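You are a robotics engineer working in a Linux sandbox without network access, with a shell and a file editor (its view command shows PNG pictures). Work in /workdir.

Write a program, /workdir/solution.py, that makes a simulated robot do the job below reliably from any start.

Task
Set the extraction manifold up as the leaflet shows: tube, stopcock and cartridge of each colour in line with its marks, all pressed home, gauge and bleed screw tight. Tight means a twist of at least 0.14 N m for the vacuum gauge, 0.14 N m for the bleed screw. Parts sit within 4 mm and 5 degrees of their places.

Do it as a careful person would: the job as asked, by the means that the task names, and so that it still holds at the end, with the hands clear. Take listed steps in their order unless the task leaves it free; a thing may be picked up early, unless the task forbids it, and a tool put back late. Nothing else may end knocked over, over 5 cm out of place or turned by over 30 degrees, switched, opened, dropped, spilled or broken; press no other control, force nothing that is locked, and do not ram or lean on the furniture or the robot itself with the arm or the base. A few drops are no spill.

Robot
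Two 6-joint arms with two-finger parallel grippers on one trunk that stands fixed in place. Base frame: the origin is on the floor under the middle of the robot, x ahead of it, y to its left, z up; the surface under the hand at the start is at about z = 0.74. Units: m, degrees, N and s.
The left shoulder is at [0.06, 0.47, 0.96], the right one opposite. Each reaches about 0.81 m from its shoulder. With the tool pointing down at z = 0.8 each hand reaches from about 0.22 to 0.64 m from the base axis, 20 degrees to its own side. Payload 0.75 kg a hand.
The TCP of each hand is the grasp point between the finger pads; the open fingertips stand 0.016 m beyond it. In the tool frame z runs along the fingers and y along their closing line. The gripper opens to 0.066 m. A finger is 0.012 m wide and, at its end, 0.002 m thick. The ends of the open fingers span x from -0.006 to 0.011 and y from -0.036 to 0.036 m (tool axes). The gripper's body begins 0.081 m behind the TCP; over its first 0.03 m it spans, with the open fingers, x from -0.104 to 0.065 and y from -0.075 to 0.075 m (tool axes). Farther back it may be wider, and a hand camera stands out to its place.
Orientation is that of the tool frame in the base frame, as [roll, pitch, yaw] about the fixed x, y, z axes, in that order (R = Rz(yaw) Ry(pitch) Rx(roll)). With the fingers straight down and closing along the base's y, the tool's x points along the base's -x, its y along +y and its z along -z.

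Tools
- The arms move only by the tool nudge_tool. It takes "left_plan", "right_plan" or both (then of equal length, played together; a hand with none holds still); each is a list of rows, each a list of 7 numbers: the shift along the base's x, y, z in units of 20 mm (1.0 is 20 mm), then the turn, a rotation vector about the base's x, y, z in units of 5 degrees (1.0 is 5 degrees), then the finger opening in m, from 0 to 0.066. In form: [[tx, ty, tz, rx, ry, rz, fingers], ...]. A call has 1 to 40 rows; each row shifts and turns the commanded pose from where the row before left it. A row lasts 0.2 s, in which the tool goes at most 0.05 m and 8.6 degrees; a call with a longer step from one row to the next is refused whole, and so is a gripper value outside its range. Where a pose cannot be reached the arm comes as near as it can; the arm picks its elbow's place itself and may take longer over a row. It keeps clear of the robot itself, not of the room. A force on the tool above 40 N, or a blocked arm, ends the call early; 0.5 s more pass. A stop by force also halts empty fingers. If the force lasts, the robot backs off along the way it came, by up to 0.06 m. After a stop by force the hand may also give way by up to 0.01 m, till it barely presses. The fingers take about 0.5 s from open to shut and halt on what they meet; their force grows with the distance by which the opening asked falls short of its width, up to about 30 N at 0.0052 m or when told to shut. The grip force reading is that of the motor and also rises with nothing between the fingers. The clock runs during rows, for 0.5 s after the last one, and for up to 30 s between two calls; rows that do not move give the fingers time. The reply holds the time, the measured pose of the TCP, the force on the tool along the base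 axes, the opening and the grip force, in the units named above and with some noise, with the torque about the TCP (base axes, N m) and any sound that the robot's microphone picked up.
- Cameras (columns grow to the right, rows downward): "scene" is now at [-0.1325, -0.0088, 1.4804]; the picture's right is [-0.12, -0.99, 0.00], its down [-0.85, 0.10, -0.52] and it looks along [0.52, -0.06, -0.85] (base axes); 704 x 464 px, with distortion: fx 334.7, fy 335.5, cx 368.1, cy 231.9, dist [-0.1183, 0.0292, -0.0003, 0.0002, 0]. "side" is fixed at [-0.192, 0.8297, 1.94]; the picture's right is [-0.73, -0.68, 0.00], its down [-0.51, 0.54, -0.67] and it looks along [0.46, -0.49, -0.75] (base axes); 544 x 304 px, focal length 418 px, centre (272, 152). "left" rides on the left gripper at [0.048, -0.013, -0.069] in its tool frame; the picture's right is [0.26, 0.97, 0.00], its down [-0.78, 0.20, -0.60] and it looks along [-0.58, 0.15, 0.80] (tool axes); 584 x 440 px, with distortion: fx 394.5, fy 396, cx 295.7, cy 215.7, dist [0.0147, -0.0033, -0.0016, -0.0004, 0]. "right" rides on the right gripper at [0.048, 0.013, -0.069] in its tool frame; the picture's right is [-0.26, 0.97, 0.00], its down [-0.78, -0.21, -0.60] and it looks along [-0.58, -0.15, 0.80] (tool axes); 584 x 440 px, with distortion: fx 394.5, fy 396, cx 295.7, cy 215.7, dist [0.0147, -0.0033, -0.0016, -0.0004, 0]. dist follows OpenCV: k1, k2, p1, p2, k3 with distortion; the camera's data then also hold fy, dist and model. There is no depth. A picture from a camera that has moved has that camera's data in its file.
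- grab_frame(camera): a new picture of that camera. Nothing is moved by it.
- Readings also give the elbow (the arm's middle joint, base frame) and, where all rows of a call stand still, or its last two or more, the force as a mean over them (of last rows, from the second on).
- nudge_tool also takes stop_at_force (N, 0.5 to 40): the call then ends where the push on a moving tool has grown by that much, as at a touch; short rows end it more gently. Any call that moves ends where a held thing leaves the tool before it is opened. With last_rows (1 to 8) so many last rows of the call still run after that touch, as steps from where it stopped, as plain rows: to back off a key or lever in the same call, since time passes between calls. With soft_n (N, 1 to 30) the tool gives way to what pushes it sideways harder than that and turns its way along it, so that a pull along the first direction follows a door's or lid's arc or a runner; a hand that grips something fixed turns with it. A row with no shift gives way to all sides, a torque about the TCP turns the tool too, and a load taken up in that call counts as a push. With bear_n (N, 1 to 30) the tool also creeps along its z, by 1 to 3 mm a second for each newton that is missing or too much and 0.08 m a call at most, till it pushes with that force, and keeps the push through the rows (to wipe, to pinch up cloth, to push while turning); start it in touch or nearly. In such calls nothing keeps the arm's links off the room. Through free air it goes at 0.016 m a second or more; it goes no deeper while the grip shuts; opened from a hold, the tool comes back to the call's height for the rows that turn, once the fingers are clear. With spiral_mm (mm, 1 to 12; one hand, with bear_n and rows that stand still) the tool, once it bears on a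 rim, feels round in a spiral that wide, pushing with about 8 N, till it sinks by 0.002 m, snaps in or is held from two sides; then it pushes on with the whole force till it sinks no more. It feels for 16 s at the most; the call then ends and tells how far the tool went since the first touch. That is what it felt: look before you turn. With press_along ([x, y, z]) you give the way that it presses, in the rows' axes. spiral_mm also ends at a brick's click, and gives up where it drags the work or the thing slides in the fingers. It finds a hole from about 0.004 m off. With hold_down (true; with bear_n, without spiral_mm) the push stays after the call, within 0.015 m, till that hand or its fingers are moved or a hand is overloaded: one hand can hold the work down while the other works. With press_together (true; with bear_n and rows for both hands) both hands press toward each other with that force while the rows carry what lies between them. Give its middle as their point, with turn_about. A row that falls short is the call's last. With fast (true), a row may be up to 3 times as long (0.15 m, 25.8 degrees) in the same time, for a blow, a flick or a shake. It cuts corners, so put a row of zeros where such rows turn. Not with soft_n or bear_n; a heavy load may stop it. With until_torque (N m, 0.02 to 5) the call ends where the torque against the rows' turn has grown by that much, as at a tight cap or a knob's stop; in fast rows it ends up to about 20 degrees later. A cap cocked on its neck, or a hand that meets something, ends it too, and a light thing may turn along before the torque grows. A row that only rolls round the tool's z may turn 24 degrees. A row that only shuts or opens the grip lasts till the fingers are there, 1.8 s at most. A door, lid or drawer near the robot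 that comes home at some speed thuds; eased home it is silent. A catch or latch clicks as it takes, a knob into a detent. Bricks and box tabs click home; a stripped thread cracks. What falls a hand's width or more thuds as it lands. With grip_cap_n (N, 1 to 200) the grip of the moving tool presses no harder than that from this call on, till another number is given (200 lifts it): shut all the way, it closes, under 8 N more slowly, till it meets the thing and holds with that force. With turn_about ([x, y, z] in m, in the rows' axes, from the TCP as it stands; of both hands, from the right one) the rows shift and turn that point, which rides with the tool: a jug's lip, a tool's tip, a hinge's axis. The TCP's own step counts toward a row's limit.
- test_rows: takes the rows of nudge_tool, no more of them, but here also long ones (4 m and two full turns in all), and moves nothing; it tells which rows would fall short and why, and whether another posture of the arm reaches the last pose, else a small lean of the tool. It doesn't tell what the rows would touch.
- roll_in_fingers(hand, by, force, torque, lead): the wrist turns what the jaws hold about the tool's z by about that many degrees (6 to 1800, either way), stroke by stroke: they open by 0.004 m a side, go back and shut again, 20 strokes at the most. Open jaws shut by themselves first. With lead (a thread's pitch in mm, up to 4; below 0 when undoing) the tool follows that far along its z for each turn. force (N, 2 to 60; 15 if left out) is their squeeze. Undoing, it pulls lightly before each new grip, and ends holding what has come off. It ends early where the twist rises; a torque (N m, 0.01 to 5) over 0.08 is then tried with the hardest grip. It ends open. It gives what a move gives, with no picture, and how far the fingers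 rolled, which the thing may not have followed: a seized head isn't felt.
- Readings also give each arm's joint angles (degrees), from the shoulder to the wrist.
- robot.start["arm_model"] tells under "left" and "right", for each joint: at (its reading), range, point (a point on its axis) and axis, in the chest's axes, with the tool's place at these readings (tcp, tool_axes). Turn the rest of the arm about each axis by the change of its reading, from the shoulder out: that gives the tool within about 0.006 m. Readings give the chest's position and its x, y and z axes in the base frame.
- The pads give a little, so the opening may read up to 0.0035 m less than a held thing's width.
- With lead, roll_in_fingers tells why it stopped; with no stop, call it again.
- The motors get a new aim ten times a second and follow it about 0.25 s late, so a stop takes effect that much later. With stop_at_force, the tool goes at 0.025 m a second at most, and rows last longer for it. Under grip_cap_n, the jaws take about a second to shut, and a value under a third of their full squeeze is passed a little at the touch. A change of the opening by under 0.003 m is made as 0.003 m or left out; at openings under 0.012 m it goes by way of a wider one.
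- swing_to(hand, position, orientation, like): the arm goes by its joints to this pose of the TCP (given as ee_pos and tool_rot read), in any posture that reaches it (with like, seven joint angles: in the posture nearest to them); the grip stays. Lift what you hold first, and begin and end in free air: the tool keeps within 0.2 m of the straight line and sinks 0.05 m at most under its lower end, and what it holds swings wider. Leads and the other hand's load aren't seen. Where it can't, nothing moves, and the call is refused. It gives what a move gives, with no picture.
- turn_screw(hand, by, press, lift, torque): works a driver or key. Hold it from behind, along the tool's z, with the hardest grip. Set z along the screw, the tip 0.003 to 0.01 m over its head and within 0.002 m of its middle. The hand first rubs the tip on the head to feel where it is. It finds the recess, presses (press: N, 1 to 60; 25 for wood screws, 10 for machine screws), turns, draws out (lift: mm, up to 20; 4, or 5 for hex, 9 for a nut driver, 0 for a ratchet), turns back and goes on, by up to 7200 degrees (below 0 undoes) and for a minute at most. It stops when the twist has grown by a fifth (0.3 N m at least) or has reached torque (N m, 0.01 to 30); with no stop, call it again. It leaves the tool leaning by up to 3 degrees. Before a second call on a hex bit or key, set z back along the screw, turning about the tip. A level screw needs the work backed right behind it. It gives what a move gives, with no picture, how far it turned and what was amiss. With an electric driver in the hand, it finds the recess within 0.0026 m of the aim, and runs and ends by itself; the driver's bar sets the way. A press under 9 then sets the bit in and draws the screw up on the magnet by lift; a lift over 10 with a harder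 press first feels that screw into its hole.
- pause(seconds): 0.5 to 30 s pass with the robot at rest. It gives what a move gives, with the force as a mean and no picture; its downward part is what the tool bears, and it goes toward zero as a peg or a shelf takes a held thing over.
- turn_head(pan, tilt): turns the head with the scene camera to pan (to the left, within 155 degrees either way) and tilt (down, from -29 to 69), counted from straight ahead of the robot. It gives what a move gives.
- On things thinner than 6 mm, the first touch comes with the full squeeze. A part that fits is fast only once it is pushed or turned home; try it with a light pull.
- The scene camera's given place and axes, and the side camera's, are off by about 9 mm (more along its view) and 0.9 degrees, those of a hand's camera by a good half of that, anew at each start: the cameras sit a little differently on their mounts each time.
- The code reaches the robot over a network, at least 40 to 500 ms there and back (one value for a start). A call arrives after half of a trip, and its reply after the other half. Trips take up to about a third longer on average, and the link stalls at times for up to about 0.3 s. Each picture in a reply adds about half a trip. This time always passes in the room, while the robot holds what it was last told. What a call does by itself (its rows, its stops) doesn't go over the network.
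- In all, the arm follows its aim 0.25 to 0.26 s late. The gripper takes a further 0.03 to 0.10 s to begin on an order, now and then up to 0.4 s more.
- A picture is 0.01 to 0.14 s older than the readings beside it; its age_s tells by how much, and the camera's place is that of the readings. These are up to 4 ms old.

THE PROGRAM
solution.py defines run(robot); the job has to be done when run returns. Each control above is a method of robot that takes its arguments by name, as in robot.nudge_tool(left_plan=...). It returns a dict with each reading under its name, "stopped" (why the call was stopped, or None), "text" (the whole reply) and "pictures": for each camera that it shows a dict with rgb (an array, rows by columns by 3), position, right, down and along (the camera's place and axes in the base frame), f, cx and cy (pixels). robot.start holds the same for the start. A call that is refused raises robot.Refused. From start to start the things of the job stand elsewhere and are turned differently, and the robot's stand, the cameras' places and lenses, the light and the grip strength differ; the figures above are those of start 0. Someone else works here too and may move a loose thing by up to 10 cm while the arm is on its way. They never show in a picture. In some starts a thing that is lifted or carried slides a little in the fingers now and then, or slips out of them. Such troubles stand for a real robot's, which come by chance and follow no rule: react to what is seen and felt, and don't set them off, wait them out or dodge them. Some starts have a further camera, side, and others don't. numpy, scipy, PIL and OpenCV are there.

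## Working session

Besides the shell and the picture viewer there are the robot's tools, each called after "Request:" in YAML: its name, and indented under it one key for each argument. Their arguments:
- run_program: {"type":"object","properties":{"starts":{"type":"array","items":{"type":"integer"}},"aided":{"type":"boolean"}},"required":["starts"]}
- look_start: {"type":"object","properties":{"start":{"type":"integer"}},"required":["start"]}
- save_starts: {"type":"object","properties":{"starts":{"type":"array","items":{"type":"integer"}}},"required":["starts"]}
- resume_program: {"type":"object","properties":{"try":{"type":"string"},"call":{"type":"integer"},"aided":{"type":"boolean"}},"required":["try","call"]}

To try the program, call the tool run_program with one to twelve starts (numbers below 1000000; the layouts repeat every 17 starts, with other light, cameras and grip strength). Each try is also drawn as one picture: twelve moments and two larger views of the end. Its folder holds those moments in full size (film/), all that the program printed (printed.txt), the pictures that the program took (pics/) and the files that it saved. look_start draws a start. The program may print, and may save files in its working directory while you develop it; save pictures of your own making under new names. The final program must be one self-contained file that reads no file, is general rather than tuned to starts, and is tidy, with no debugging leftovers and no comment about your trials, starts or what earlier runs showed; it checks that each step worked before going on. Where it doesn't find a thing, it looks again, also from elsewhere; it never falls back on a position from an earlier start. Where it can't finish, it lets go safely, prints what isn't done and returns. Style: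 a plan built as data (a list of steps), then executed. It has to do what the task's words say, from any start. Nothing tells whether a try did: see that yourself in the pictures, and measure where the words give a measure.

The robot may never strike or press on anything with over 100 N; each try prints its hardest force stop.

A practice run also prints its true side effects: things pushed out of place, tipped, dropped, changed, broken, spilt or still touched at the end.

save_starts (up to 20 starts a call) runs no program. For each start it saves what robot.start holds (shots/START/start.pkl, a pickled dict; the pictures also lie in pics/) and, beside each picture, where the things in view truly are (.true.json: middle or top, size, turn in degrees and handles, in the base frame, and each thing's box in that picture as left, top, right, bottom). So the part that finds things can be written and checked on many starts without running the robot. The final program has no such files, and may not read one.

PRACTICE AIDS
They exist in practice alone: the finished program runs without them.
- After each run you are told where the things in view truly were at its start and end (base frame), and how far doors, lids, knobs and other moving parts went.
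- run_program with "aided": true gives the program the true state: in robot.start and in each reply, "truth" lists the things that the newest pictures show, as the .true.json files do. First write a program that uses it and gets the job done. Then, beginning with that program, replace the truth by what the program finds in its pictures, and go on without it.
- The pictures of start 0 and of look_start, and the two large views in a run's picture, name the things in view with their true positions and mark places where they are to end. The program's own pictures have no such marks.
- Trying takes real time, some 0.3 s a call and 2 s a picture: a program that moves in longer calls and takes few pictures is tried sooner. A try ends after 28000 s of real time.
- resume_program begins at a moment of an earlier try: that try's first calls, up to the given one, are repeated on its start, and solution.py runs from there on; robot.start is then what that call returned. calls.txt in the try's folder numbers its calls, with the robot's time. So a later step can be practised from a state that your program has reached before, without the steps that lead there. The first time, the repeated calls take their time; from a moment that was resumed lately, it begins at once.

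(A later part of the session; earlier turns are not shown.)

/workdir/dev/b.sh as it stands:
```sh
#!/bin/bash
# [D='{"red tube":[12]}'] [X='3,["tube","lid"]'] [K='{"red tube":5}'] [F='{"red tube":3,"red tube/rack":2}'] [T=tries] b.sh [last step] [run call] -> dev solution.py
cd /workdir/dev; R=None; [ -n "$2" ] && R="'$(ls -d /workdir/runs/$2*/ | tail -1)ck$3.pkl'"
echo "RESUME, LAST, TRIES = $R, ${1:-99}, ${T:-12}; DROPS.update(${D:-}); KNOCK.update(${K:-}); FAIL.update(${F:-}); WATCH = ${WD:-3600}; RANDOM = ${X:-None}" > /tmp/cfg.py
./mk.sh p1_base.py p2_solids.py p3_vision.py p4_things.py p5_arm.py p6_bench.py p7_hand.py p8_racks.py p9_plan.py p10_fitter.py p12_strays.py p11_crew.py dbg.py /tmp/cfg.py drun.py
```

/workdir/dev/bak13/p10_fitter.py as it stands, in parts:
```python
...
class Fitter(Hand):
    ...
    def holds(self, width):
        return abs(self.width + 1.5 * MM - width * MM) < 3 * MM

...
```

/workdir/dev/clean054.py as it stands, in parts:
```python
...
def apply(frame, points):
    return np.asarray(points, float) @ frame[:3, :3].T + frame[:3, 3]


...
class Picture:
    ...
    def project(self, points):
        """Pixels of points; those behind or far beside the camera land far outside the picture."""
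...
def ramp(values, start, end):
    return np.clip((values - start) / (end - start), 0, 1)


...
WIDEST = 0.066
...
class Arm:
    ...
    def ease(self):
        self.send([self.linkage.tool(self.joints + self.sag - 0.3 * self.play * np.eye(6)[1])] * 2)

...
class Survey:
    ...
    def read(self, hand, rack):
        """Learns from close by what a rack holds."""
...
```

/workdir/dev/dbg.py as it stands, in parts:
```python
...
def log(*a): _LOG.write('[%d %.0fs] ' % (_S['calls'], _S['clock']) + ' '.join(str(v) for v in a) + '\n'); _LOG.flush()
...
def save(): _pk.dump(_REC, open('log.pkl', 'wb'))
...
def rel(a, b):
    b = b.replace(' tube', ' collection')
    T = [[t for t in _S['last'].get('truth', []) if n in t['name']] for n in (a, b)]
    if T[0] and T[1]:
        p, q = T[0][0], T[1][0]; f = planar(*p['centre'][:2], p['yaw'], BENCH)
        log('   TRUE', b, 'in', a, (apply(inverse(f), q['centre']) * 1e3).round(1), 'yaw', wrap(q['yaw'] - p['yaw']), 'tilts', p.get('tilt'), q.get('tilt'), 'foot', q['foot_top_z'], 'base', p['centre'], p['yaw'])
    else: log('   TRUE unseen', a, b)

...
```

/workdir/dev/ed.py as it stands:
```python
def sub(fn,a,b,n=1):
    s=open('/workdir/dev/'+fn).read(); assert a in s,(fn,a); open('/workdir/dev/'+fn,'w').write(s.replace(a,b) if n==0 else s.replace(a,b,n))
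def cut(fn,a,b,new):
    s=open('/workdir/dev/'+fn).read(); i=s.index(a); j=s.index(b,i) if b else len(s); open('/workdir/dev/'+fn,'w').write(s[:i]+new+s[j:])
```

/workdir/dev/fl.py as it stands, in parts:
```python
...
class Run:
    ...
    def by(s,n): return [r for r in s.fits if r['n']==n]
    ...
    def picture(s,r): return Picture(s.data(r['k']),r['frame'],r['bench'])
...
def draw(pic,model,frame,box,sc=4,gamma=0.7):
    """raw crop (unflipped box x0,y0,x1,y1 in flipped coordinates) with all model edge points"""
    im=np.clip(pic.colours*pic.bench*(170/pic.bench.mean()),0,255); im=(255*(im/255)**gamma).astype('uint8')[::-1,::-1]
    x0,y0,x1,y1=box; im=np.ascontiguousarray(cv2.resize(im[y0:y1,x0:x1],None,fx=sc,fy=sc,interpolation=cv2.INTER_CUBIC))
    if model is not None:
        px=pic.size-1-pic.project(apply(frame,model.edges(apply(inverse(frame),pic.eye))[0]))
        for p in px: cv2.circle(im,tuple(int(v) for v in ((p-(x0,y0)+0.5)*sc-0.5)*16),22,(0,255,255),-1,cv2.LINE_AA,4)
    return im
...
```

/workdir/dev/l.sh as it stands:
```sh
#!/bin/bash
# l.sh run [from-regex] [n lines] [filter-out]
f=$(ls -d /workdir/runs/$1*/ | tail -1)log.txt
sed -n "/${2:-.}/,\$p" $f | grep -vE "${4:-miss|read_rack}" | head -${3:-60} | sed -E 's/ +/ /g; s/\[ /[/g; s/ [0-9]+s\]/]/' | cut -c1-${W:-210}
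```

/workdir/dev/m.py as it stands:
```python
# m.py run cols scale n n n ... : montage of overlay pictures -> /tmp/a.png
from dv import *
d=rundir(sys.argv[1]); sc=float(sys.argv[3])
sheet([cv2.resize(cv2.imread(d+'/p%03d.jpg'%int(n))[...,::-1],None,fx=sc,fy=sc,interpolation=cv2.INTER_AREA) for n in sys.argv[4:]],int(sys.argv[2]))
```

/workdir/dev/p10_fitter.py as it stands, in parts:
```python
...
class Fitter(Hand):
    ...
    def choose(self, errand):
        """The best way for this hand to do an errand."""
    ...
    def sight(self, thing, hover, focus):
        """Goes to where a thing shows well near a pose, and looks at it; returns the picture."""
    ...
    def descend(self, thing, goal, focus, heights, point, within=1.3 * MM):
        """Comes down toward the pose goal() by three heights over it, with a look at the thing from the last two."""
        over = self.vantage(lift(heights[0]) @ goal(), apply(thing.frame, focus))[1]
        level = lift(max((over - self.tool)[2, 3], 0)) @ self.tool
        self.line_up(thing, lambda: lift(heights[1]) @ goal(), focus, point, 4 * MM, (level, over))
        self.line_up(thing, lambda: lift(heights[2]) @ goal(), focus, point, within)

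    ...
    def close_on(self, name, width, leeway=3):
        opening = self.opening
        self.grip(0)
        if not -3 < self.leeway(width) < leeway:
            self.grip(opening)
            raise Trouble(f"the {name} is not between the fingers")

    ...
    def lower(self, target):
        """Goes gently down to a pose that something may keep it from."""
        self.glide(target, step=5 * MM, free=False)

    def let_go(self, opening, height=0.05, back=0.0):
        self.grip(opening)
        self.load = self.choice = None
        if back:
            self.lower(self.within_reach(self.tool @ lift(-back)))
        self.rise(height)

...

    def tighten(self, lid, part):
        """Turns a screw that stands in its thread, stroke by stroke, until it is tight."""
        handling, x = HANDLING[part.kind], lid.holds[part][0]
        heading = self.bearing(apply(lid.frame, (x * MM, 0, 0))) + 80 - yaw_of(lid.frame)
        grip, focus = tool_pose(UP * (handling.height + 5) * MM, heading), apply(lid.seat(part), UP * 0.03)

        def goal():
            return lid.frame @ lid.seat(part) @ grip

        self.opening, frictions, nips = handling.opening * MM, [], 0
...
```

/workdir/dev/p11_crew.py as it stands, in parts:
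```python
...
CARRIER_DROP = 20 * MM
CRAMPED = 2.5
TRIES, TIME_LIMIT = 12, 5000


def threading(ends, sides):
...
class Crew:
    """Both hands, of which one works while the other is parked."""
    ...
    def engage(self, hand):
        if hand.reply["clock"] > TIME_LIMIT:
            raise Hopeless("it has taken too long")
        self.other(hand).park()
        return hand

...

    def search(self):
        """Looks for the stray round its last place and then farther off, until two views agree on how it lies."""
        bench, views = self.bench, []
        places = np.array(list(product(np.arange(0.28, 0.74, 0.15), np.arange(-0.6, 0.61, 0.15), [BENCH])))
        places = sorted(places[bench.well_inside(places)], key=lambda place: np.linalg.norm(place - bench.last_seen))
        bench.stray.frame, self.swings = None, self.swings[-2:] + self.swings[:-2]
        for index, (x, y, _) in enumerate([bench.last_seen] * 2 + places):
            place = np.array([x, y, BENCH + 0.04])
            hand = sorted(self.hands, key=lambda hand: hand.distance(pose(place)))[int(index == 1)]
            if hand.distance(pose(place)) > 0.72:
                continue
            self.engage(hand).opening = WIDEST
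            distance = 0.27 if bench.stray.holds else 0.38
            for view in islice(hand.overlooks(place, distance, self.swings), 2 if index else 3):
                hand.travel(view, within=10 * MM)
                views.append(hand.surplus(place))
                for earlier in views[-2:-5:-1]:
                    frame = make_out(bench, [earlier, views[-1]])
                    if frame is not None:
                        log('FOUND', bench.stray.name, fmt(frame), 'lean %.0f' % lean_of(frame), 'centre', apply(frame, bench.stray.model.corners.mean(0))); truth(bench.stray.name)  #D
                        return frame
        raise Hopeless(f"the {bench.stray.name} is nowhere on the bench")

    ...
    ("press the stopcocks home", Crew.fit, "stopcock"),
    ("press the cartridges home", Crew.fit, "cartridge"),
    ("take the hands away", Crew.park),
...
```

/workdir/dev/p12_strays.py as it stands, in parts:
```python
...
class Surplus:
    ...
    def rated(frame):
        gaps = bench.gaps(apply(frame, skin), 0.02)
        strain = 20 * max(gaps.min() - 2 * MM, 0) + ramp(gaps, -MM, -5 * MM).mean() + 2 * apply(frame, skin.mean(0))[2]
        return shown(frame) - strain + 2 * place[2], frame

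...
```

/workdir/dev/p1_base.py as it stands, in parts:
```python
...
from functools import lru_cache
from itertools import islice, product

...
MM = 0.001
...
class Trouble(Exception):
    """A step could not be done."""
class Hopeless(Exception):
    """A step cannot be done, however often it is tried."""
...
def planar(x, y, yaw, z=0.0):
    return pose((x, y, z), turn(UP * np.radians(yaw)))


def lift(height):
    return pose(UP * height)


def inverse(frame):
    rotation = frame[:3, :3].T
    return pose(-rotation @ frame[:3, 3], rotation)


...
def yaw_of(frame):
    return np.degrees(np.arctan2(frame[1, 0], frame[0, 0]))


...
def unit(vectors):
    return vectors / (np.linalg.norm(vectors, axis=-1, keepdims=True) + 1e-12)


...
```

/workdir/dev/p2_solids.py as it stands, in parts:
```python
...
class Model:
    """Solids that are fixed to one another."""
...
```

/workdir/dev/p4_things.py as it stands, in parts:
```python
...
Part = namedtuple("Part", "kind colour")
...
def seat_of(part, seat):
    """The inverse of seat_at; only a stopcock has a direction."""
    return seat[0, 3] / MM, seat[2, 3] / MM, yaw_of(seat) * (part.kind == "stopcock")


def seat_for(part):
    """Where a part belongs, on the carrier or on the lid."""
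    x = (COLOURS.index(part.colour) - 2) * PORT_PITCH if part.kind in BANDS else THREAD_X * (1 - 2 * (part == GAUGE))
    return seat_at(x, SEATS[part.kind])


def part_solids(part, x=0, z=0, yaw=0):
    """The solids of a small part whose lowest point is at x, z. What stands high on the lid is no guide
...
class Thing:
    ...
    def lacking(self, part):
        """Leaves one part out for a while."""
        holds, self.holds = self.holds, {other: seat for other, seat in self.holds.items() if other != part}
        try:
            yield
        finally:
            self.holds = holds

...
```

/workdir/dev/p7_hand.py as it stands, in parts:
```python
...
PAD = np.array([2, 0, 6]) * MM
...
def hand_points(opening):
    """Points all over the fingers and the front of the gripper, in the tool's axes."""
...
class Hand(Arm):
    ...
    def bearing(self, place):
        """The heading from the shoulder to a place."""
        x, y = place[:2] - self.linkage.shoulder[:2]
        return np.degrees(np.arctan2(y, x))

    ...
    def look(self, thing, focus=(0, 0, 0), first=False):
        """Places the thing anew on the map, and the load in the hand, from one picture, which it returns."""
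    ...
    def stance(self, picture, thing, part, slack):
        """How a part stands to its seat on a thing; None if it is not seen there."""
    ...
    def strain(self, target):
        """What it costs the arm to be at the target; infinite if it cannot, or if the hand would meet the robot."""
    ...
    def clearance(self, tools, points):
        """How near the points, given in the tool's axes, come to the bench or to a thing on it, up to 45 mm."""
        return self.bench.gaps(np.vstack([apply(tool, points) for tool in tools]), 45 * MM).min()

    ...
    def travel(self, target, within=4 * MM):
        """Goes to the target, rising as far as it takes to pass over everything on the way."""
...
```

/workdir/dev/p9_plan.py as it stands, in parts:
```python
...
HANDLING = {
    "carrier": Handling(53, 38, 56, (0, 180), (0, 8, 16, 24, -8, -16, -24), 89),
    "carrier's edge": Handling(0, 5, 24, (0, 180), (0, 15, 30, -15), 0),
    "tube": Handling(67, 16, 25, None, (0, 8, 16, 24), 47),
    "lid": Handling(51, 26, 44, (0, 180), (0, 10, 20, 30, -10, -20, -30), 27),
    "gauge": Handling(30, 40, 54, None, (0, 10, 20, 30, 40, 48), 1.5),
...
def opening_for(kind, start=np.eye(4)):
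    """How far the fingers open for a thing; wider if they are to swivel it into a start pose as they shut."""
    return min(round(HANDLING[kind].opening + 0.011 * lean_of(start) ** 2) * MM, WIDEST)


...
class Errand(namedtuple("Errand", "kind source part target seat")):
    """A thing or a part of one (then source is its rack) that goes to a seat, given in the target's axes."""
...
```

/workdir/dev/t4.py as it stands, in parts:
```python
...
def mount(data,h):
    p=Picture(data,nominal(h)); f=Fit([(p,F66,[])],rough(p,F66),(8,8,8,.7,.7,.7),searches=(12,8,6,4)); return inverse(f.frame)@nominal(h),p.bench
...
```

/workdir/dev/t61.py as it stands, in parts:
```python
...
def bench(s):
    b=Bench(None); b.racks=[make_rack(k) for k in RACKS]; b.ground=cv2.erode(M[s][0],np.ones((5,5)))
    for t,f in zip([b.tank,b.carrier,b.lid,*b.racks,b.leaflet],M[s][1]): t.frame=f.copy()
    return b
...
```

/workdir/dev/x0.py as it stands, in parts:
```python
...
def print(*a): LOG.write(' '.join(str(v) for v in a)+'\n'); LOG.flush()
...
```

```bash
cd /workdir/dev; python m.py 058_start113 4 0.6 186 191 196 201 207 234 278 283 285 286 288 289; W=170 ./l.sh 058_start113 '===== purple cartridge' 200 'miss|regard_load|stance' | grep -vE 'nudge . [0-9]+ go<' | sed -n 8,45p
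```

```text
[849] fit p284 glance<look<line_up<descend s0.94 w0.87 d0.90 n152 ch [-0.4 0.3 -0.5] [0.1 -0. -0. ]
[851] fit p285 glance<look<line_up<descend s0.83 w0.45 d0.80 n203 ch [0.1 0.1 -0.3] [0.1 0. -0.1]
[851] over (0, 0) (0.3 -0.2 11.5|-0.1 0.5 -0.1)
[851] TRUE unseen lid purple cartridge
[852] nudge l 6 push<snap_in<insert<deliver F [-1.7 1.1 14. ] w14.3 z946.2
[853] fit p286 glance<snap_in<insert<deliver s0.85 w0.67 d0.77 n205 ch [-0.1 -0.2 -0.1] [0.1 0. 0. ]
[853] load (-0.3 -0.0 5.8|0.0 0.7 -0.1) slid (-1.4 0.2 -1.5|0.3 0.3 -0.0)
[853] TRUE unseen lid purple cartridge
[854] nudge l 6 push<snap_in<insert<deliver F [-0.4 0.9 15.9] w14.3 z945.0
[854] PUSH 10 False
[855] fit p287 glance<snap_in<insert<deliver s0.85 w0.70 d0.79 n210 ch [-0. -0.1 -0. ] [0.1 0. -0.1]
[855] load (0.2 -0.0 4.7|-0.2 0.2 -0.0) slid (-1.9 0.2 -1.3|0.3 0.6 -0.0)
[855] TRUE unseen lid purple cartridge
[856] nudge l 6 push<snap_in<insert<deliver F [5.9 -7.7 20.7] w14.3 z943.2
[856] PUSH 16 False
[857] fit p288 glance<snap_in<insert<deliver s0.77 w0.57 d0.76 n212 ch [0.1 0.1 0.3] [0.1 0. -0. ]
[857] load (0.7 0.0 2.6|-0.1 -0.3 0.1) slid (-1.5 0.4 -1.4|0.4 0.3 -0.1)
[857] TRUE unseen lid purple cartridge
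[858] nudge l 6 push<snap_in<insert<deliver F [-4.9 5.1 20.3] w14.3 z941.2 heard: snap
[858] PUSH 21 True
[859] nudge l 2 ease<snap_in<insert<deliver F [-9.4 9.6 -7.2] w14.3 z942.6
[859] TRUE unseen lid purple cartridge
[860] nudge l 1 grip<let_go<insert<deliver F [0.7 1.4 -0.1] w26.3 z942.4
[862] fit p289 glance<check_part<insert<deliver s0.73 w0.60 d0.88 n187 ch [-0.3 -1. -0.2] [0.1 0. -0.1]
[862] CHECK lid cartridge (0.1 -0.4 1.0|0.1 -0.4 -0.0) s0.81
[862] TRUE unseen lid purple cartridge
[863] CK 863 step 10
[863] ###### 11 take the hands away
[863] CK 863 step 11
[864] DONE
```

View /tmp/a.png

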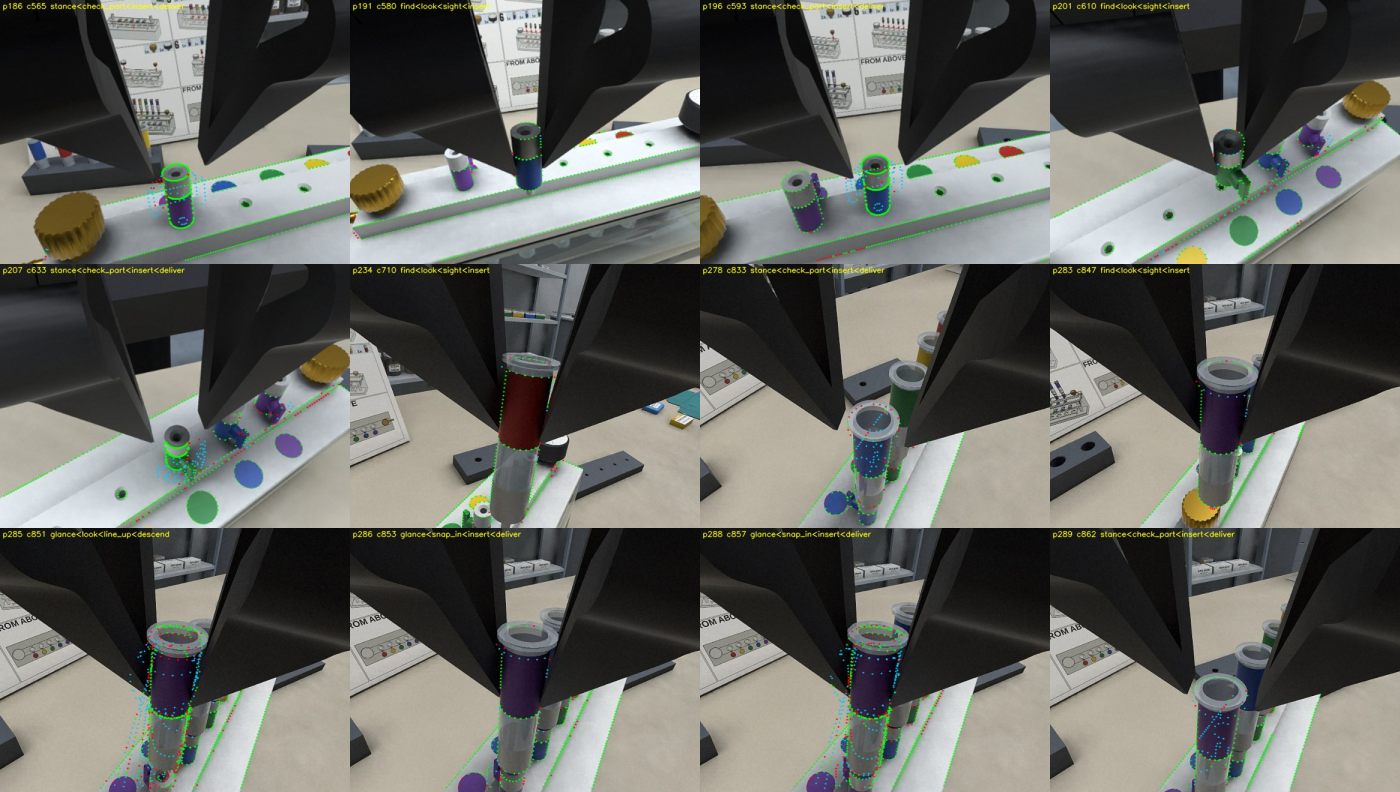

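```bash
cd /workdir/dev; cat > t115.py <<'EOF'
from fl import *
L=Run('058_start113'); last=None
for r in L.fits:
    if r['n']<0 or not r['truth']: continue
    t=[t for t in r['truth'] if t['name']=='purple stopcock']
    if t and t[0]['yaw']!=last: last=t[0]['yaw']; print(r['n'],r['call'],r['who'],t[0]['yaw'],t[0]['centre'])
out=[]
for n in (176,177,178,179,180,181,183,186,201,207):
    rs=L.by(n); r=[x for x in rs if 'stance' in x['who'] or 'regard' in x['who']] ; pic=L.picture(rs[0])
    m=Model(part_solids(Part('stopcock','purple')))
    if n in (201,207):
        lid=[x for x in rs if 'find' in x['who'] or 'glance<check' in x['who']][0]['result']; fr=lid@seat_for(Part('stopcock','purple'))
    elif r: fr=r[0]['result']
    else: fr=[x for x in L.by(176) if 'stance' in x['who']][0]['result']
    c=(pic.size-1-pic.project(apply(fr,np.array([0,0,0.02])))).astype(int); x0,y0=np.clip(c-60,0,pic.size-120)
    out.append(draw(pic,None,fr,(x0,y0,x0+120,y0+120),2))
Image.fromarray(np.vstack([np.hstack(out[:5]),np.hstack(out[5:])])).save('/tmp/a.png')
EOF
python t115.py;  W=170 ./l.sh 058_start113 '===== purple stopcock' 40 'stance' | sed -n 1,32p
```

```text
[536] ===== purple stopcock right cost 0.51 tilt 28 head -90 turns 0 0
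[537] nudge l 25 go<travel<park<engage F [7.5 -1.1 1.8] w39.5 z1032.1
[537] miss [0.6 -2.3 3. ] [-0.2 -1.2 -0.2]
[538] nudge r 40 go<travel<sight<fetch F [-15.6 -5. -5.5] w22.5 z1031.6
[539] nudge r 8 go<travel<sight<fetch F [3. 1.2 3.6] w22.5 z845.5
[539] miss [-2.6 -0.2 -5.9] [-0.5 0.5 0.1]
[540] fit p176 find<look<sight<fetch s0.98 w0.94 d0.34 n351 ch [0.4 -1.4 -1.7] [-0.1 0.2 0.1]
[540] CHECK stopcock rack stopcock (0.0 -0.1 0.3|-0.7 0.1 0.0) s0.89
[541] nudge r 13 go<line_up<descend<fetch F [3.4 1.2 3.2] w22.5 z819.9
[541] miss [1.6 0.8 0.5] [-0. -0.3 0. ]
[542] fit p177 glance<look<line_up<descend s0.97 w0.97 d0.19 n280 ch [-0.3 0.6 0. ] [0. 0.2 -0. ]
[543] nudge r 6 go<line_up<descend<fetch F [3.1 0.8 1.5] w22.5 z784.9
[543] miss [1.2 0.4 0.6] [0.3 -0.1 -0.1]
[544] fit p178 glance<look<line_up<descend s0.96 w0.89 d0.16 n369 ch [0.4 -0.1 0.2] [-0.2 0.3 0.1]
[545] nudge r 3 go<line_up<descend<fetch F [7.7 3.2 -2.6] w22.5 z784.5
[545] miss [0.8 -0.6 0.1] [0.1 -0. 0.2]
[546] fit p179 glance<look<line_up<descend s0.95 w0.85 d0.16 n371 ch [0. 0. 0.1] [-0.2 0.3 -0. ]
[547] nudge r 1 grip<close_on<fetch<fit F [3.8 1.2 0.2] w11.1 z784.7
[548] nudge r 8 go<rise<fetch<fit F [-1.2 0.3 -6.2] w11.1 z839.8
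[548] miss [2.4 -0.2 4.8] [0.1 -0.4 0.3]
[549] fit p180 regard_load<regard_load<fetch<fit s0.85 w0.82 d1.16 n52 ch [0.2 -0.5 -0. ] [-0.9 0.3 0.1]
[550] nudge r 40 go<travel<sight<insert F [-4.7 -14.1 -2.7] w10.6 z932.9
[551] nudge r 2 go<travel<sight<insert F [1.9 2. 4.1] w10.6 z919.3
[551] miss [-0.5 -1.3 -0.6] [-0.1 0.2 -0.5]
[552] fit p181 regard_load<regard_load<look<sight s0.72 w0.55 d1.37 n42 ch [0.2 -0.5 -0.1] [-1.1 0.2 0.1]
[552] fit p181 find<look<sight<insert s0.78 w0.48 d0.57 n395 ch [-4.1 0. 0.9] [0.1 -0.1 -0.3]
[552] fit p181 find<look<sight<insert s0.78 w0.48 d0.57 n395 ch [4.1 7. 0.8] [0.1 -0.1 -0.3]
[552] fit p181 find<look<sight<insert s0.17 w0.14 d1.58 n293 ch [0. 2.1 -0.2] [0. 0. 0.9]
[552] fit p181 find<look<sight<insert s0.79 w0.58 d0.56 n395 ch [-3.5 -1.8 0.9] [0.2 0.1 11.4]
[553] nudge r 11 go<line_up<descend<insert F [0.3 2.1 3.8] w10.6 z904.5
[553] miss [-2. -1.5 -1.6] [-0.1 0.1 0. ]
[554] fit p182 regard_load<regard_load<glance<look s0.80 w0.71 d1.36 n48 ch [0.2 -0.5 -0.1] [-1.1 0.2 0. ]
```

View /tmp/a.png

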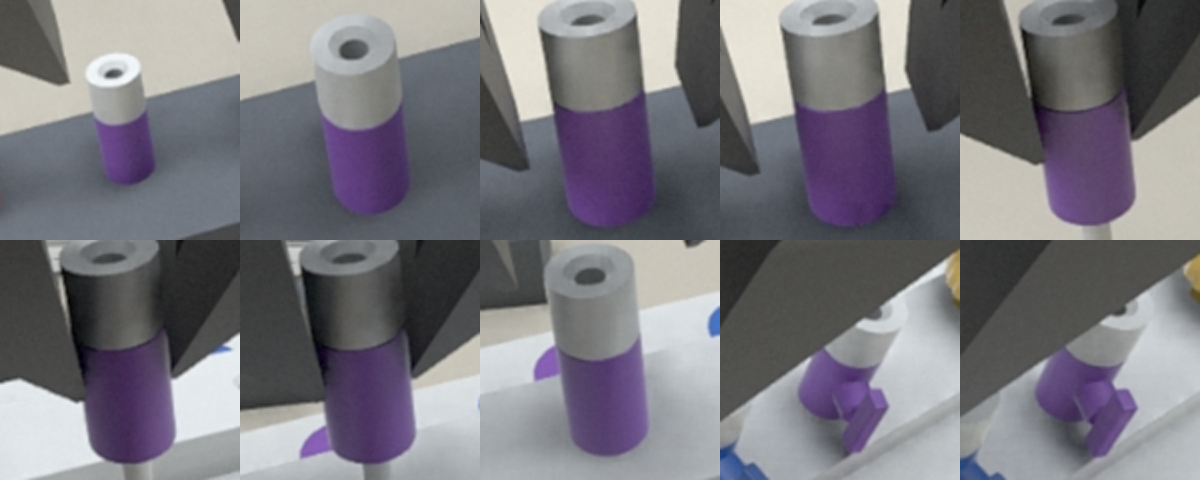

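```bash
cd /workdir/dev; sed -n 1,75p p9_plan.py; sed -n 140,175p p9_plan.py; sed -n 95,228p p5_arm.py
```

```text
# ----------------------------------------------------------------------------------------------
# Choosing grasps, and where the tank should stand
# ----------------------------------------------------------------------------------------------

# How high a thing is taken, how wide it is there and how far the fingers open for it (mm); from which
# sides (None if it is round) and with what tilts; how high over its seat it meets the mouth (mm).
Handling = namedtuple("Handling", "height width opening headings tilts entry")
HANDLING = {
    "carrier": Handling(53, 38, 56, (0, 180), (0, 8, 16, 24, -8, -16, -24), 89),
    "carrier's edge": Handling(0, 5, 24, (0, 180), (0, 15, 30, -15), 0),
    "tube": Handling(67, 16, 25, None, (0, 8, 16, 24), 47),
    "lid": Handling(51, 26, 44, (0, 180), (0, 10, 20, 30, -10, -20, -30), 27),
    "gauge": Handling(30, 40, 54, None, (0, 10, 20, 30, 40, 48), 1.5),
    "bleed screw": Handling(26, 25.4, 40, None, (0, 10, 20, 30, 40, 48), 1.5),
    "stopcock": Handling(29, 12, 23, (90, 78, 102, 65, 115, -90, -65, -115), (0, 10, 20, 28, 35, 42), 8),
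    "cartridge": Handling(58, 15.6, 26, None, (0, 10, 20, 28, 35, 42, 49, 56), 8),
}
HOVER = 30 * MM
# How much further than usual the pads go past a stopcock's axis, to keep off its handle.
OFF_HANDLE = 2.5 * MM
# Where the open tank may be taken by a wall: x, y, heading, the most tilt, and what a metre of way costs there.
Wall = namedtuple("Wall", "x y heading tilt price")
LONG_WALLS = [Wall(x * way, y, 90 - 90 * way, 40 if x == -100 else 28, 1 + abs(x) / 25)
              for x in (-100, -55, 0, 55, 100) for y in (-36, 36) for way in (1, -1)]
END_WALLS = [Wall(x, 0, heading, 40, 7) for x in (-137, 137) for heading in (90, -90)]
# The tank as it is when each kind of part is fetched: boxes of some length, width and height (mm).
CLOSED_TANK = (300, 78, 112), (272, 36, 146)
TANK_BULK = {"tube": [(280, 78, TANK_RIM)], "gauge": CLOSED_TANK[:1], "bleed screw": CLOSED_TANK,
             "stopcock": CLOSED_TANK, "cartridge": (*CLOSED_TANK, (156, 20, 211))}
WALL_HEIGHT, REGRASP = 88, 0.3
# What a plan costs, whether it takes the tank the other way round, and its first move, if it has one.
Move = namedtuple("Move", "cost turned hand wall frames")


def held_at(point, heading, tilt):
    """The tool's pose when its pads hold the point (mm)."""
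    return tool_pose(np.array(point) * MM, heading, tilt) @ pose(-PAD)


def opening_for(kind, start=np.eye(4)):
    """How far the fingers open for a thing; wider if they are to swivel it into a start pose as they shut."""
    return min(round(HANDLING[kind].opening + 0.011 * lean_of(start) ** 2) * MM, WIDEST)


def grips_for(kind):
    """The tool's poses in a thing's axes, each with a cost for being awkward."""
    handling = HANDLING[kind]
    for heading in handling.headings or (0,):
        for tilt in handling.tilts:
            grip, awkward = held_at((0, 0, handling.height), heading, tilt), 0.15 * (tilt / 40) ** 2 + 0.05 * (tilt < 0)
            awkward += ramp(tilt, 35, 60) ** 2
            if kind == "stopcock":
                awkward += abs(wrap(heading - 90)) / 1000
                if heading > 0:
                    grip = pose(apply(planar(0, 0, heading), (OFF_HANDLE, 0, 0))) @ grip
            yield grip, awkward


class Stands:
    """Places and directions that a thing may have on the bench, as arrays that broadcast."""

    def __init__(self, x, y, yaw, limit=STRETCH):
        self.x, self.y, self.yaw, self.limit = x, y, yaw, limit

    @classmethod
    def at(cls, frame):
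        return cls(*frame[:2, 3], yaw_of(frame))

    def place(self, point):
        cos, sin = np.cos(np.radians(self.yaw)), np.sin(np.radians(self.yaw))
        return self.x + cos * point[0] - sin * point[1], self.y + sin * point[0] + cos * point[1]

    def strain(self, hand, seat, grip, is_round=False, most_roll=150):
        """What it costs the hand to hold a thing at that seat of each stand; infinite if it cannot."""
        wrist = grip @ pose(-UP * hand.linkage.hand)

class Errand(namedtuple("Errand", "kind source part target seat")):
    """A thing or a part of one (then source is its rack) that goes to a seat, given in the target's axes."""

    @property
    def name(self):
        return f"{self.part.colour} {self.kind}" if self.kind in BANDS else self.kind

    @property
    def start(self):
        """Where it is, in its source's axes."""
        return self.source.seat(self.part) if self.part else np.eye(4)

    @property
    def entry(self):
        """How high over its seat it meets the mouth."""
        return self.target.size[2] * MM - self.seat[2, 3] if self.target.is_rack else HANDLING[self.kind].entry * MM

    def effort(self, hands, stands):
        """What the errand costs, at best, with the tank at each stand."""
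        handling, best = HANDLING[self.kind], np.inf
        is_round, over = handling.headings is None, lift(self.entry + HOVER + STACKING[self.target.name]) @ self.seat
        start, points = self.source.frame @ self.start, hand_points(handling.opening * MM)
        for hand, (grip, awkward) in product(hands, grips_for(self.kind)):
            fetch = np.inf
            for swing in (-90, -45, 0, 45, 90) if is_round else (0,):
                faced = planar(*start[:2, 3], hand.bearing(start[:3, 3]) + swing, start[2, 3])
                tool = (faced if is_round else start) @ grip
                cost = max(hand.strain(tool), hand.strain(lift(0.04) @ tool))
                if np.isfinite(cost):
                    for size in TANK_BULK.get(self.kind, ()):
                        cost = cost + 2 * ramp(stands.apart(tool, points, size), 0.02, -0.03) ** 2
                    fetch = np.minimum(fetch, cost)
            if np.isfinite(fetch).any():
                best = np.minimum(best, fetch + awkward + stands.strain(hand, over, grip, is_round))
        if self.part in (GAUGE, BLEED):
    given place by a shift. A Kalman filter follows the sag and the play of the joints, and the error in
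    what it takes the standing command to be."""

    def __init__(self, robot, side):
        self.robot, self.side = robot, side
        self.linkage = Linkage(robot.start, side)
        self.offsets, self.shift, self.snapped = np.zeros(6), np.zeros(3), False
        self.drags = []
        self.note(robot.start)
        self.opening, self.sag, self.play = WIDEST, SAG, PLAY
        self.doubt = np.diag(np.r_[SAG_DOUBT, 0.3 * PLAY, np.zeros(6)] ** 2)
        self.forget_aim()

    def note(self, reply):
        rotation = Rotation.from_euler("xyz", reply[self.side + "_tool_rot"], degrees=True).as_matrix()
        self.joints = self.linkage.joints(pose(reply[self.side + "_ee_pos"] + self.shift, rotation)) + self.offsets
        self.tool = self.linkage.tool(self.joints)
        self.width, self.reply = reply[self.side + "_grip_width"], reply
        self.listen(reply)
        return reply

    def listen(self, reply):
        self.snapped = self.snapped or "snap" in reply.get("text", "")

    def correct(self, offsets, shift):
        self.sag = self.sag - (offsets - self.offsets)
        self.linkage.shoulder = self.linkage.shoulder + shift - self.shift
        self.aim = pose(shift - self.shift) @ self.aim
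        self.offsets, self.shift = offsets, shift
        self.note(self.reply)

    def forget_aim(self):
        """For when the robot has moved its command by itself."""
        self.aim = self.linkage.tool(self.joints + self.sag)
        self.doubt[12:], self.doubt[:, 12:] = 0, 0
        self.doubt[12:, 12:] = np.diag(AIM_DOUBT ** 2)

    def send(self, aims, **options):
        """Commands one pose after the other; returns why the robot stopped, if it did."""
        rows = []
        for aim in aims:
            shift, swing = aim[:3, 3] - self.aim[:3, 3], turn_vector(aim[:3, :3] @ self.aim[:3, :3].T)
            parts = int(max(np.linalg.norm(shift) / 0.048, np.degrees(np.linalg.norm(swing)) / 8.3)) + 1
            rows += [[*map(float, np.r_[shift / 0.02, np.degrees(swing) / 5] / parts), self.opening]] * parts
            self.aim = aim
        for first in range(0, len(rows), 40):
            reply = self.note(self.robot.nudge_tool(**{self.side + "_plan": rows[first:first + 40]}, **options))
            if reply["stopped"] or "out of reach" in reply["text"]:
                self.forget_aim()
                return reply["stopped"] or "out of reach"
        return None

    def glide(self, *targets, step=25 * MM, free=True, **options):
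        """Goes through the targets on straight lines. In free air the miss at the end is learnt from."""
        path = [self.tool]
        for target in targets:
            path += self.linkage.between(path[-1], target, step)
        began, last, way, aims = self.joints, self.joints, np.zeros(6), []
        for joints in map(self.linkage.joints, path[1:]):
            moving = np.abs(joints - last) > np.radians(0.06)
            way = np.where(moving, np.sign(joints - last), way)
            if not aims:
                aims.append(self.linkage.tool(last + self.sag + 0.8 * way * self.play))
            last = np.where(moving, joints, last)
            aims.append(self.linkage.tool(last + self.sag + way * self.play))
        stopped = self.send(aims + aims[-1:], **options)
        change = min(np.abs(self.joints - began).max() / np.radians(40), 1)
        self.doubt[:12, :12] += np.diag(np.r_[SAG_DOUBT, 0.2 * PLAY] ** 2) * (change ** 2 + 0.003)
        self.drags += [self.support] * free
        if free and not stopped and not self.resting:
            moved = self.joints - began
            self._learn(np.where(way, way, np.sign(moved) * (np.abs(moved) > np.radians(0.2))))
        return stopped

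    @property
    def support(self):
        return self.reply[self.side + "_contact_force"][2]

    @property
    def resting(self):
        """Whether more than the friction of its joints holds the hand up."""
        return self.support > 5 + max(5, np.percentile(self.drags, 80))

    def _learn(self, way):
        """A joint that has just moved stands at one end of its play."""
        known, to_joints = way != 0, np.linalg.inv(self.linkage.jacobian(self.joints))
        slopes = np.hstack([np.eye(6), np.diag(way), -to_joints])[known]
        surprise = (self.linkage.joints(self.aim) - self.joints - self.sag - way * self.play)[known]
        noise = (to_joints * SCATTER ** 2) @ to_joints.T + np.eye(6) * np.radians(0.07) ** 2
        gain = self.doubt @ slopes.T @ np.linalg.inv(slopes @ self.doubt @ slopes.T + noise[np.ix_(known, known)])
        sag, play, shift, swing = np.split(gain @ surprise, [6, 12, 15])
        self.doubt = self.doubt - gain @ slopes @ self.doubt
        self.sag, self.play = self.sag + sag, np.clip(self.play + play, 0.2 * PLAY, 3 * PLAY)
        self.aim = pose(self.aim[:3, 3] + shift, turn(swing) @ self.aim[:3, :3])

    def miss(self, target, point=(0, 0, 0)):
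        """How far a point of the tool is from where the target puts it; height counts half, and a
        degree as a millimetre."""
        swing = np.degrees(np.linalg.norm(turn_vector(target[:3, :3] @ self.tool[:3, :3].T)))
        return max(np.linalg.norm((apply(target, point) - apply(self.tool, point)) * (1, 1, 0.5)), swing * MM)

    def go(self, *targets, within=2 * MM, step=25 * MM, point=(0, 0, 0)):
        """Glides through the targets and corrects until the last one is met."""
        for attempt in range(6):
            if attempt and (self.resting or self.miss(targets[-1], point) < within):
                break
            stopped = self.glide(*(targets[-1:] if attempt else targets), step=step)
            if stopped:
                raise Trouble(f"the {self.side} arm was stopped: {stopped}")

    def grip(self, opening, **options):
        self.opening = float(np.clip(opening, 0, WIDEST))
        self.send([self.aim], **options)

    def flex(self, force):
        """How far the joints give when the tool pushes straight down with a force."""
        return -force * self.linkage.jacobian(self.joints)[2] / STIFFNESS

    def push(self, tool, force):
        """Moves a little way to a pose and leans down there with a force, the shoulder leading."""
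        joints = self.linkage.joints(tool)
        way = np.sign(joints - self.joints) * (np.abs(joints - self.joints) > np.radians(0.1))
        way[1] = 1
        return self.send([self.linkage.tool(joints + self.sag + way * self.play + self.flex(share * force))
                          for share in (0, 0, 0.35, 0.7, 1, 1)])

    def ease(self):
        self.send([self.linkage.tool(self.joints + self.sag - 0.3 * self.play * np.eye(6)[1])] * 2)

    def roll(self, angles, force=0.0, **options):
        """Rolls the wrist clockwise through the angles; returns whether it was stopped, and the twist it feels."""
        joints = self.linkage.joints(self.aim) + self.flex(force)
        stopped = self.send([self.linkage.tool(joints + np.eye(6)[5] * np.radians(a)) for a in angles], **options)
        return stopped, -np.dot(self.reply[self.side + "_torque"], self.tool[:3, 2])
```

```bash
cd /workdir/dev; cat > t116.py <<'EOF'
import re,glob,collections,numpy as np
R=collections.defaultdict(list)
for f in sorted(glob.glob('/workdir/runs/05[238]_*/log.txt')):
    ls=open(f).read().split('\n'); head=None
    for i,l in enumerate(ls):
        m=re.search(r'===== (\S+) stopcock.*tilt (\d+) head (\S+)',l)
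        if m: head=int(float(m.group(3))); tilt=int(m.group(2)); col=m.group(1)
        m=re.search(r'CHECK lid stopcock \(.*\|\S+ \S+ (\S+)\) s(\S+)',l)
        if m:
            t=re.search(r'yaw (\S+)',ls[i+1]); R[head].append((float(m.group(1)),float(t.group(1)) if t else np.nan,tilt,f[14:26],col))
for h,v in sorted(R.items()):
    a=np.array([x[:2] for x in v]); d=a[:,0]-a[:,1]
    print(h,len(v),'est mean %.1f sd %.1f max %.1f'%(a[:,0].mean(),a[:,0].std(),abs(a[:,0]).max()),'true sd %.1f max %.0f'%(np.nanstd(a[:,1]),np.nanmax(abs(a[:,1]))),'err %.1f +- %.1f'%(np.nanmean(d),np.nanstd(d)), collections.Counter(x[2] for x in v))
    for x in v:
        if abs(x[0])>3 or abs(x[1])>3: print('   ',x)
EOF
python t116.py 2>/dev/null; grep -h SLIDE /workdir/runs/05[238]_*/log.txt | wc -l;  for f in /workdir/runs/05[238]_*/log.txt; do awk -v f=$f '/=====/{k=$0} /SLIDE/{if(k~/stopcock/){print substr(f,15,13),$1,$4,$5,$6,$7,$8,$9,$10}}' $f; done | head -30
```

```text
-90 2 est mean 0.0 sd 0.0 max 0.0 true sd 0.0 max 1 err -1.0 +- 0.0 Counter({28: 1, 20: 1})
78 9 est mean 0.6 sd 0.8 max 1.5 true sd 0.9 max 2 err -0.1 +- 0.5 Counter({0: 9})
90 33 est mean 0.1 sd 0.7 max 1.9 true sd 0.7 max 2 err -0.5 +- 0.4 Counter({0: 20, 10: 6, 20: 4, 42: 2, 35: 1})
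102 69 est mean -0.4 sd 0.7 max 1.9 true sd 0.7 max 2 err -0.1 +- 0.7 Counter({0: 37, 10: 23, 20: 8, 28: 1})
115 24 est mean 0.8 sd 1.1 max 4.2 true sd 1.4 max 4 err 0.4 +- 0.6 Counter({10: 13, 20: 10, 28: 1})
    (4.2, 4.0, 28, '052_start73/', 'red')
    (3.0, 4.0, 10, '053_start101', 'yellow')
53
052_start74/l [623 look<sight<insert<deliver (0.4 -0.4 0.7|0.2 -0.0 -14.2) s0.69
052_start86/l [593 glance<snap_in<insert<deliver (-0.5 -1.6 2.6|0.3 0.2 -0.5) s0.51
053_start105/ [563 glance<snap_in<insert<deliver (0.2 -0.4 3.7|1.2 0.3 -3.1) s0.65
053_start106/ [523 look<sight<insert<deliver (0.8 -0.7 -0.2|0.3 -0.1 -26.0) s0.63
053_start108/ [464 glance<snap_in<insert<deliver (0.0 0.0 8.6|1.3 0.6 0.0) s0.83
053_start108/ [528 glance<snap_in<insert<deliver (-0.3 -0.2 4.0|0.7 0.0 0.6) s0.71
053_start108/ [530 glance<snap_in<insert<deliver (0.1 0.9 4.6|1.1 0.4 -1.1) s0.76
053_start109/ [483 glance<snap_in<insert<deliver (-0.2 -0.5 4.9|1.0 0.5 4.8) s0.65
053_start111/ [492 glance<snap_in<insert<deliver (-0.2 2.0 1.6|-0.9 -0.2 0.1) s0.57
053_start111/ [494 glance<snap_in<insert<deliver (0.0 0.1 8.5|0.9 0.2 -0.8) s0.72
058_start104/ [755 regard_load<look<sight<insert (-0.2 -0.2 0.0|-0.3 -0.1 6.8) s0.63
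058_start105/ [768 regard_load<fetch<retrieve<recover (1.8 -0.9 -0.8|-3.6 -8.7 -1.9) s0.70
058_start105/ [771 regard_load<look<sight<insert (0.2 -6.7 0.0|-0.2 -0.2 44.8) s0.84
058_start109/ [532 regard_load<glance<snap_in<insert (0.1 0.5 6.6|2.6 0.7 -0.1) s0.65
058_start112/ [602 regard_load<glance<snap_in<insert (0.1 0.3 3.2|-1.1 0.3 1.7) s0.76
058_start112/ [604 regard_load<glance<snap_in<insert (0.0 0.0 7.2|-0.4 0.1 -0.7) s0.77
058_start112/ [697 regard_load<glance<snap_in<insert (0.3 0.1 5.2|-2.2 0.7 -0.0) s0.70
058_start116/ [588 regard_load<glance<snap_in<insert (-0.9 -0.2 0.2|0.3 -0.1 21.0) s0.77
058_start116/ [657 regard_load<glance<snap_in<insert (-0.1 -1.1 2.3|1.4 0.5 -0.6) s0.79
058_start116/ [692 regard_load<glance<snap_in<insert (0.0 0.2 4.2|0.3 -0.1 -0.6) s0.65
058_start116/ [694 regard_load<glance<snap_in<insert (0.1 0.8 5.1|0.7 0.1 -0.4) s0.71
```

```bash
cd /workdir/dev; cat > /tmp/e.py <<'EOF'
from ed import *
sub('p10_fitter.py','''    def tighten(self, lid, part):
''','''    def handle_views(self, lid, part):
        """Rated poses from which a stopcock on the lid shows; its handle shows best from above and from its side."""
        seat = lid.frame @ lid.seat(part) @ lift(0.02)
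        for swing, tilt in product(range(-120, 121, 20), (-20, -10, 0, 10, 20)):
            view = self.view(seat[:3, 3], self.bearing(seat[:3, 3]) + swing, tilt, 0.16)
            beside, behind, _ = unit(apply(inverse(seat) @ view, self.mount[:3, 3]))
            if self.clearance([view], hand_points(WIDEST)) > 0.02:
                yield self.strain(view) + beside ** 2 + 3 * ramp(behind, -0.3, 0.7) ** 2 + abs(swing) / 1000, self, view

    def twist(self, choice):
        """Turns a stopcock that sits in the lid until its handle is over its mark."""
        errand, lid, focus = choice.errand, choice.errand.source, apply(choice.start @ choice.grip, PAD)

        def goal():
            return lid.frame @ choice.start @ choice.grip

        self.opening = opening_for(errand.kind)
        self.sight(lid, lift(0.065) @ goal(), focus)
        self.descend(lid, goal, focus, (0.065, 0.035, 0), PAD)
        self.close_on(errand.name, HANDLING[errand.kind].width)
        self.lower(lid.frame @ choice.seat @ inverse(lid.frame @ choice.start) @ self.tool)
        self.ease()
        lid.holds[errand.part] = seat_of(errand.part, choice.seat)
        self.let_go(opening_for(errand.kind))

    def tighten(self, lid, part):
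''')
sub('p11_crew.py','''    def search(self):
''','''    def align_handles(self):
        """Sees that the handle of each stopcock is over its mark, and turns those that are not."""
        lid = self.bench.lid
        for part in [part for part in lid.holds if part.kind == "stopcock"]:
            for twists in count():
                views = [view for hand in self.hands for view in hand.handle_views(lid, part)]
                _, hand, view = min(views, key=lambda rated: rated[0] + 0.3 * rated[1].parked)
                self.engage(hand).opening = WIDEST
                hand.travel(view, within=8 * MM)
                with lid.lacking(part):
                    picture = hand.look(lid, seat_for(part)[:3, 3], first=True)
                off = hand.stance(picture, lid, part, (1, 1, 2, 1, 1, 8))
                if off is None:
                    raise Trouble(f"the {part.colour} stopcock cannot be made out")
                lid.holds[part] = seat_of(part, lid.seat(part) @ planar(0, 0, yaw_of(off)))
                log('HANDLE', part.colour, hand.side, '%.1f cost %.2f' % (lid.holds[part][2], _), unit(apply(inverse(lid.frame @ lid.seat(part)) @ view, hand.mount[:3, 3]))); rel('lid', part.colour + ' stopcock')  #D
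                if abs(yaw_of(lid.seat(part))) < (HANDLE_OFF if twists < 2 else 5):
                    break
                if twists == 5:
                    raise Hopeless(f"the {part.colour} stopcock does not turn to its mark")
                choice = self.choose([Errand(part.kind, lid, part, lid, seat_for(part))])
                self.engage(choice.hand).twist(choice)

    def search(self):
''')
sub('p11_crew.py','''    ("press the cartridges home"''','''    ("turn their handles to the marks", Crew.align_handles),
    ("press the cartridges home"''')
sub('p11_crew.py','''CRAMPED = 2.5
''','''CRAMPED = 2.5
# A stopcock's handle is left alone if it is off its mark by no more than so many degrees.
HANDLE_OFF = 3
''')
EOF
PYTHONPATH=.:$PYTHONPATH python /tmp/e.py; grep -n "import" p1_base.py; sed -i 's/from itertools import islice, product/from itertools import count, islice, product/' p1_base.py; ls /workdir/runs/058_start113/ck69*; grep -E 'CK 69' /workdir/runs/058_start113/log.txt; ./b.sh 11 058_start113 696
```

```text
9:from collections import namedtuple
10:from contextlib import contextmanager, suppress
11:from functools import lru_cache
12:from itertools import islice, product
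14:import cv2
15:import numpy as np
16:from scipy.optimize import least_squares, linear_sum_assignment
17:from scipy.sparse import csr_matrix
18:from scipy.sparse.csgraph import dijkstra
19:from scipy.spatial import ConvexHull
20:from scipy.spatial.distance import cdist
21:from scipy.spatial.transform import Rotation
/workdir/runs/058_start113/ck696.pkl
[696 1458s] CK 696 step 9
[696 1458s] CK 696 step 10
[696 1458s] CK 696 step 10
```

Request:
resume_program:
  try: "058_start113"
  call: 696
  aided: true

```text
start 113: the program ran to its end; ended at 1656 s after 79 calls; force stops 0; side effects: none; picture: runs/059_start113/film.png
truly, at the start (base frame, m): manifold tank middle [0.39, -0.026, 0.787], turned 5.0 degrees; tube carrier middle [0.44, 0.419, 0.782], turned -149.0 degrees; manifold lid middle [0.283, -0.255, 0.765], turned -95.0 degrees; red collection tube middle [0.302, 0.153, 0.781], turned -105.0 degrees; yellow collection tube middle [0.331, 0.26, 0.781], turned -105.0 degrees; green collection tube middle [0.292, 0.117, 0.781], turned -105.0 degrees; blue collection tube middle [0.321, 0.224, 0.781], turned -105.0 degrees; purple collection tube middle [0.312, 0.189, 0.781], turned -105.0 degrees; red stopcock middle [0.411, -0.302, 0.766], turned -104.0 degrees; red cartridge middle [0.557, 0.227, 0.781], turned -86.0 degrees; yellow stopcock middle [0.401, -0.337, 0.766], turned -104.0 degrees; yellow cartridge middle [0.564, 0.116, 0.781], turned -86.0 degrees; green stopcock middle [0.429, -0.23, 0.766], turned -104.0 degrees; green cartridge middle [0.56, 0.19, 0.781], turned -86.0 degrees; blue stopcock middle [0.392, -0.373, 0.766], turned -104.0 degrees; blue cartridge middle [0.555, 0.264, 0.781], turned -86.0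 degrees
truly, at the end (base frame, m): manifold tank middle [0.385, -0.012, 0.787], turned -74.0 degrees; tube carrier middle [0.387, -0.013, 0.788], turned 106.0 degrees; manifold lid middle [0.383, -0.005, 0.832], turned 107.0 degrees; red collection tube middle [0.407, -0.078, 0.787], turned 168.0 degrees; green collection tube middle [0.388, -0.013, 0.787], turned -119.0 degrees; blue collection tube middle [0.378, 0.02, 0.787], turned -119.0 degrees; purple collection tube middle [0.369, 0.053, 0.787], turned -140.0 degrees; red stopcock middle [0.409, -0.075, 0.867], turned 108.0 degrees; red cartridge middle [0.557, 0.227, 0.781], turned -86.0 degrees; yellow stopcock middle [0.399, -0.042, 0.867], turned 107.0 degrees; yellow cartridge middle [0.564, 0.116, 0.781], turned -86.0 degrees; green stopcock middle [0.389, -0.009, 0.867], turned 108.0 degrees; green cartridge middle [0.56, 0.19, 0.781], turned -86.0 degrees; blue stopcock middle [0.379, 0.023, 0.867], turned 107.0 degrees; blue cartridge middle [0.555, 0.264, 0.781], turned -86.0 degrees; purple stopcock middle [0.37, 0.054, 0.867], turned 83.0 degrees
crashed in turn their handles to the marks
```

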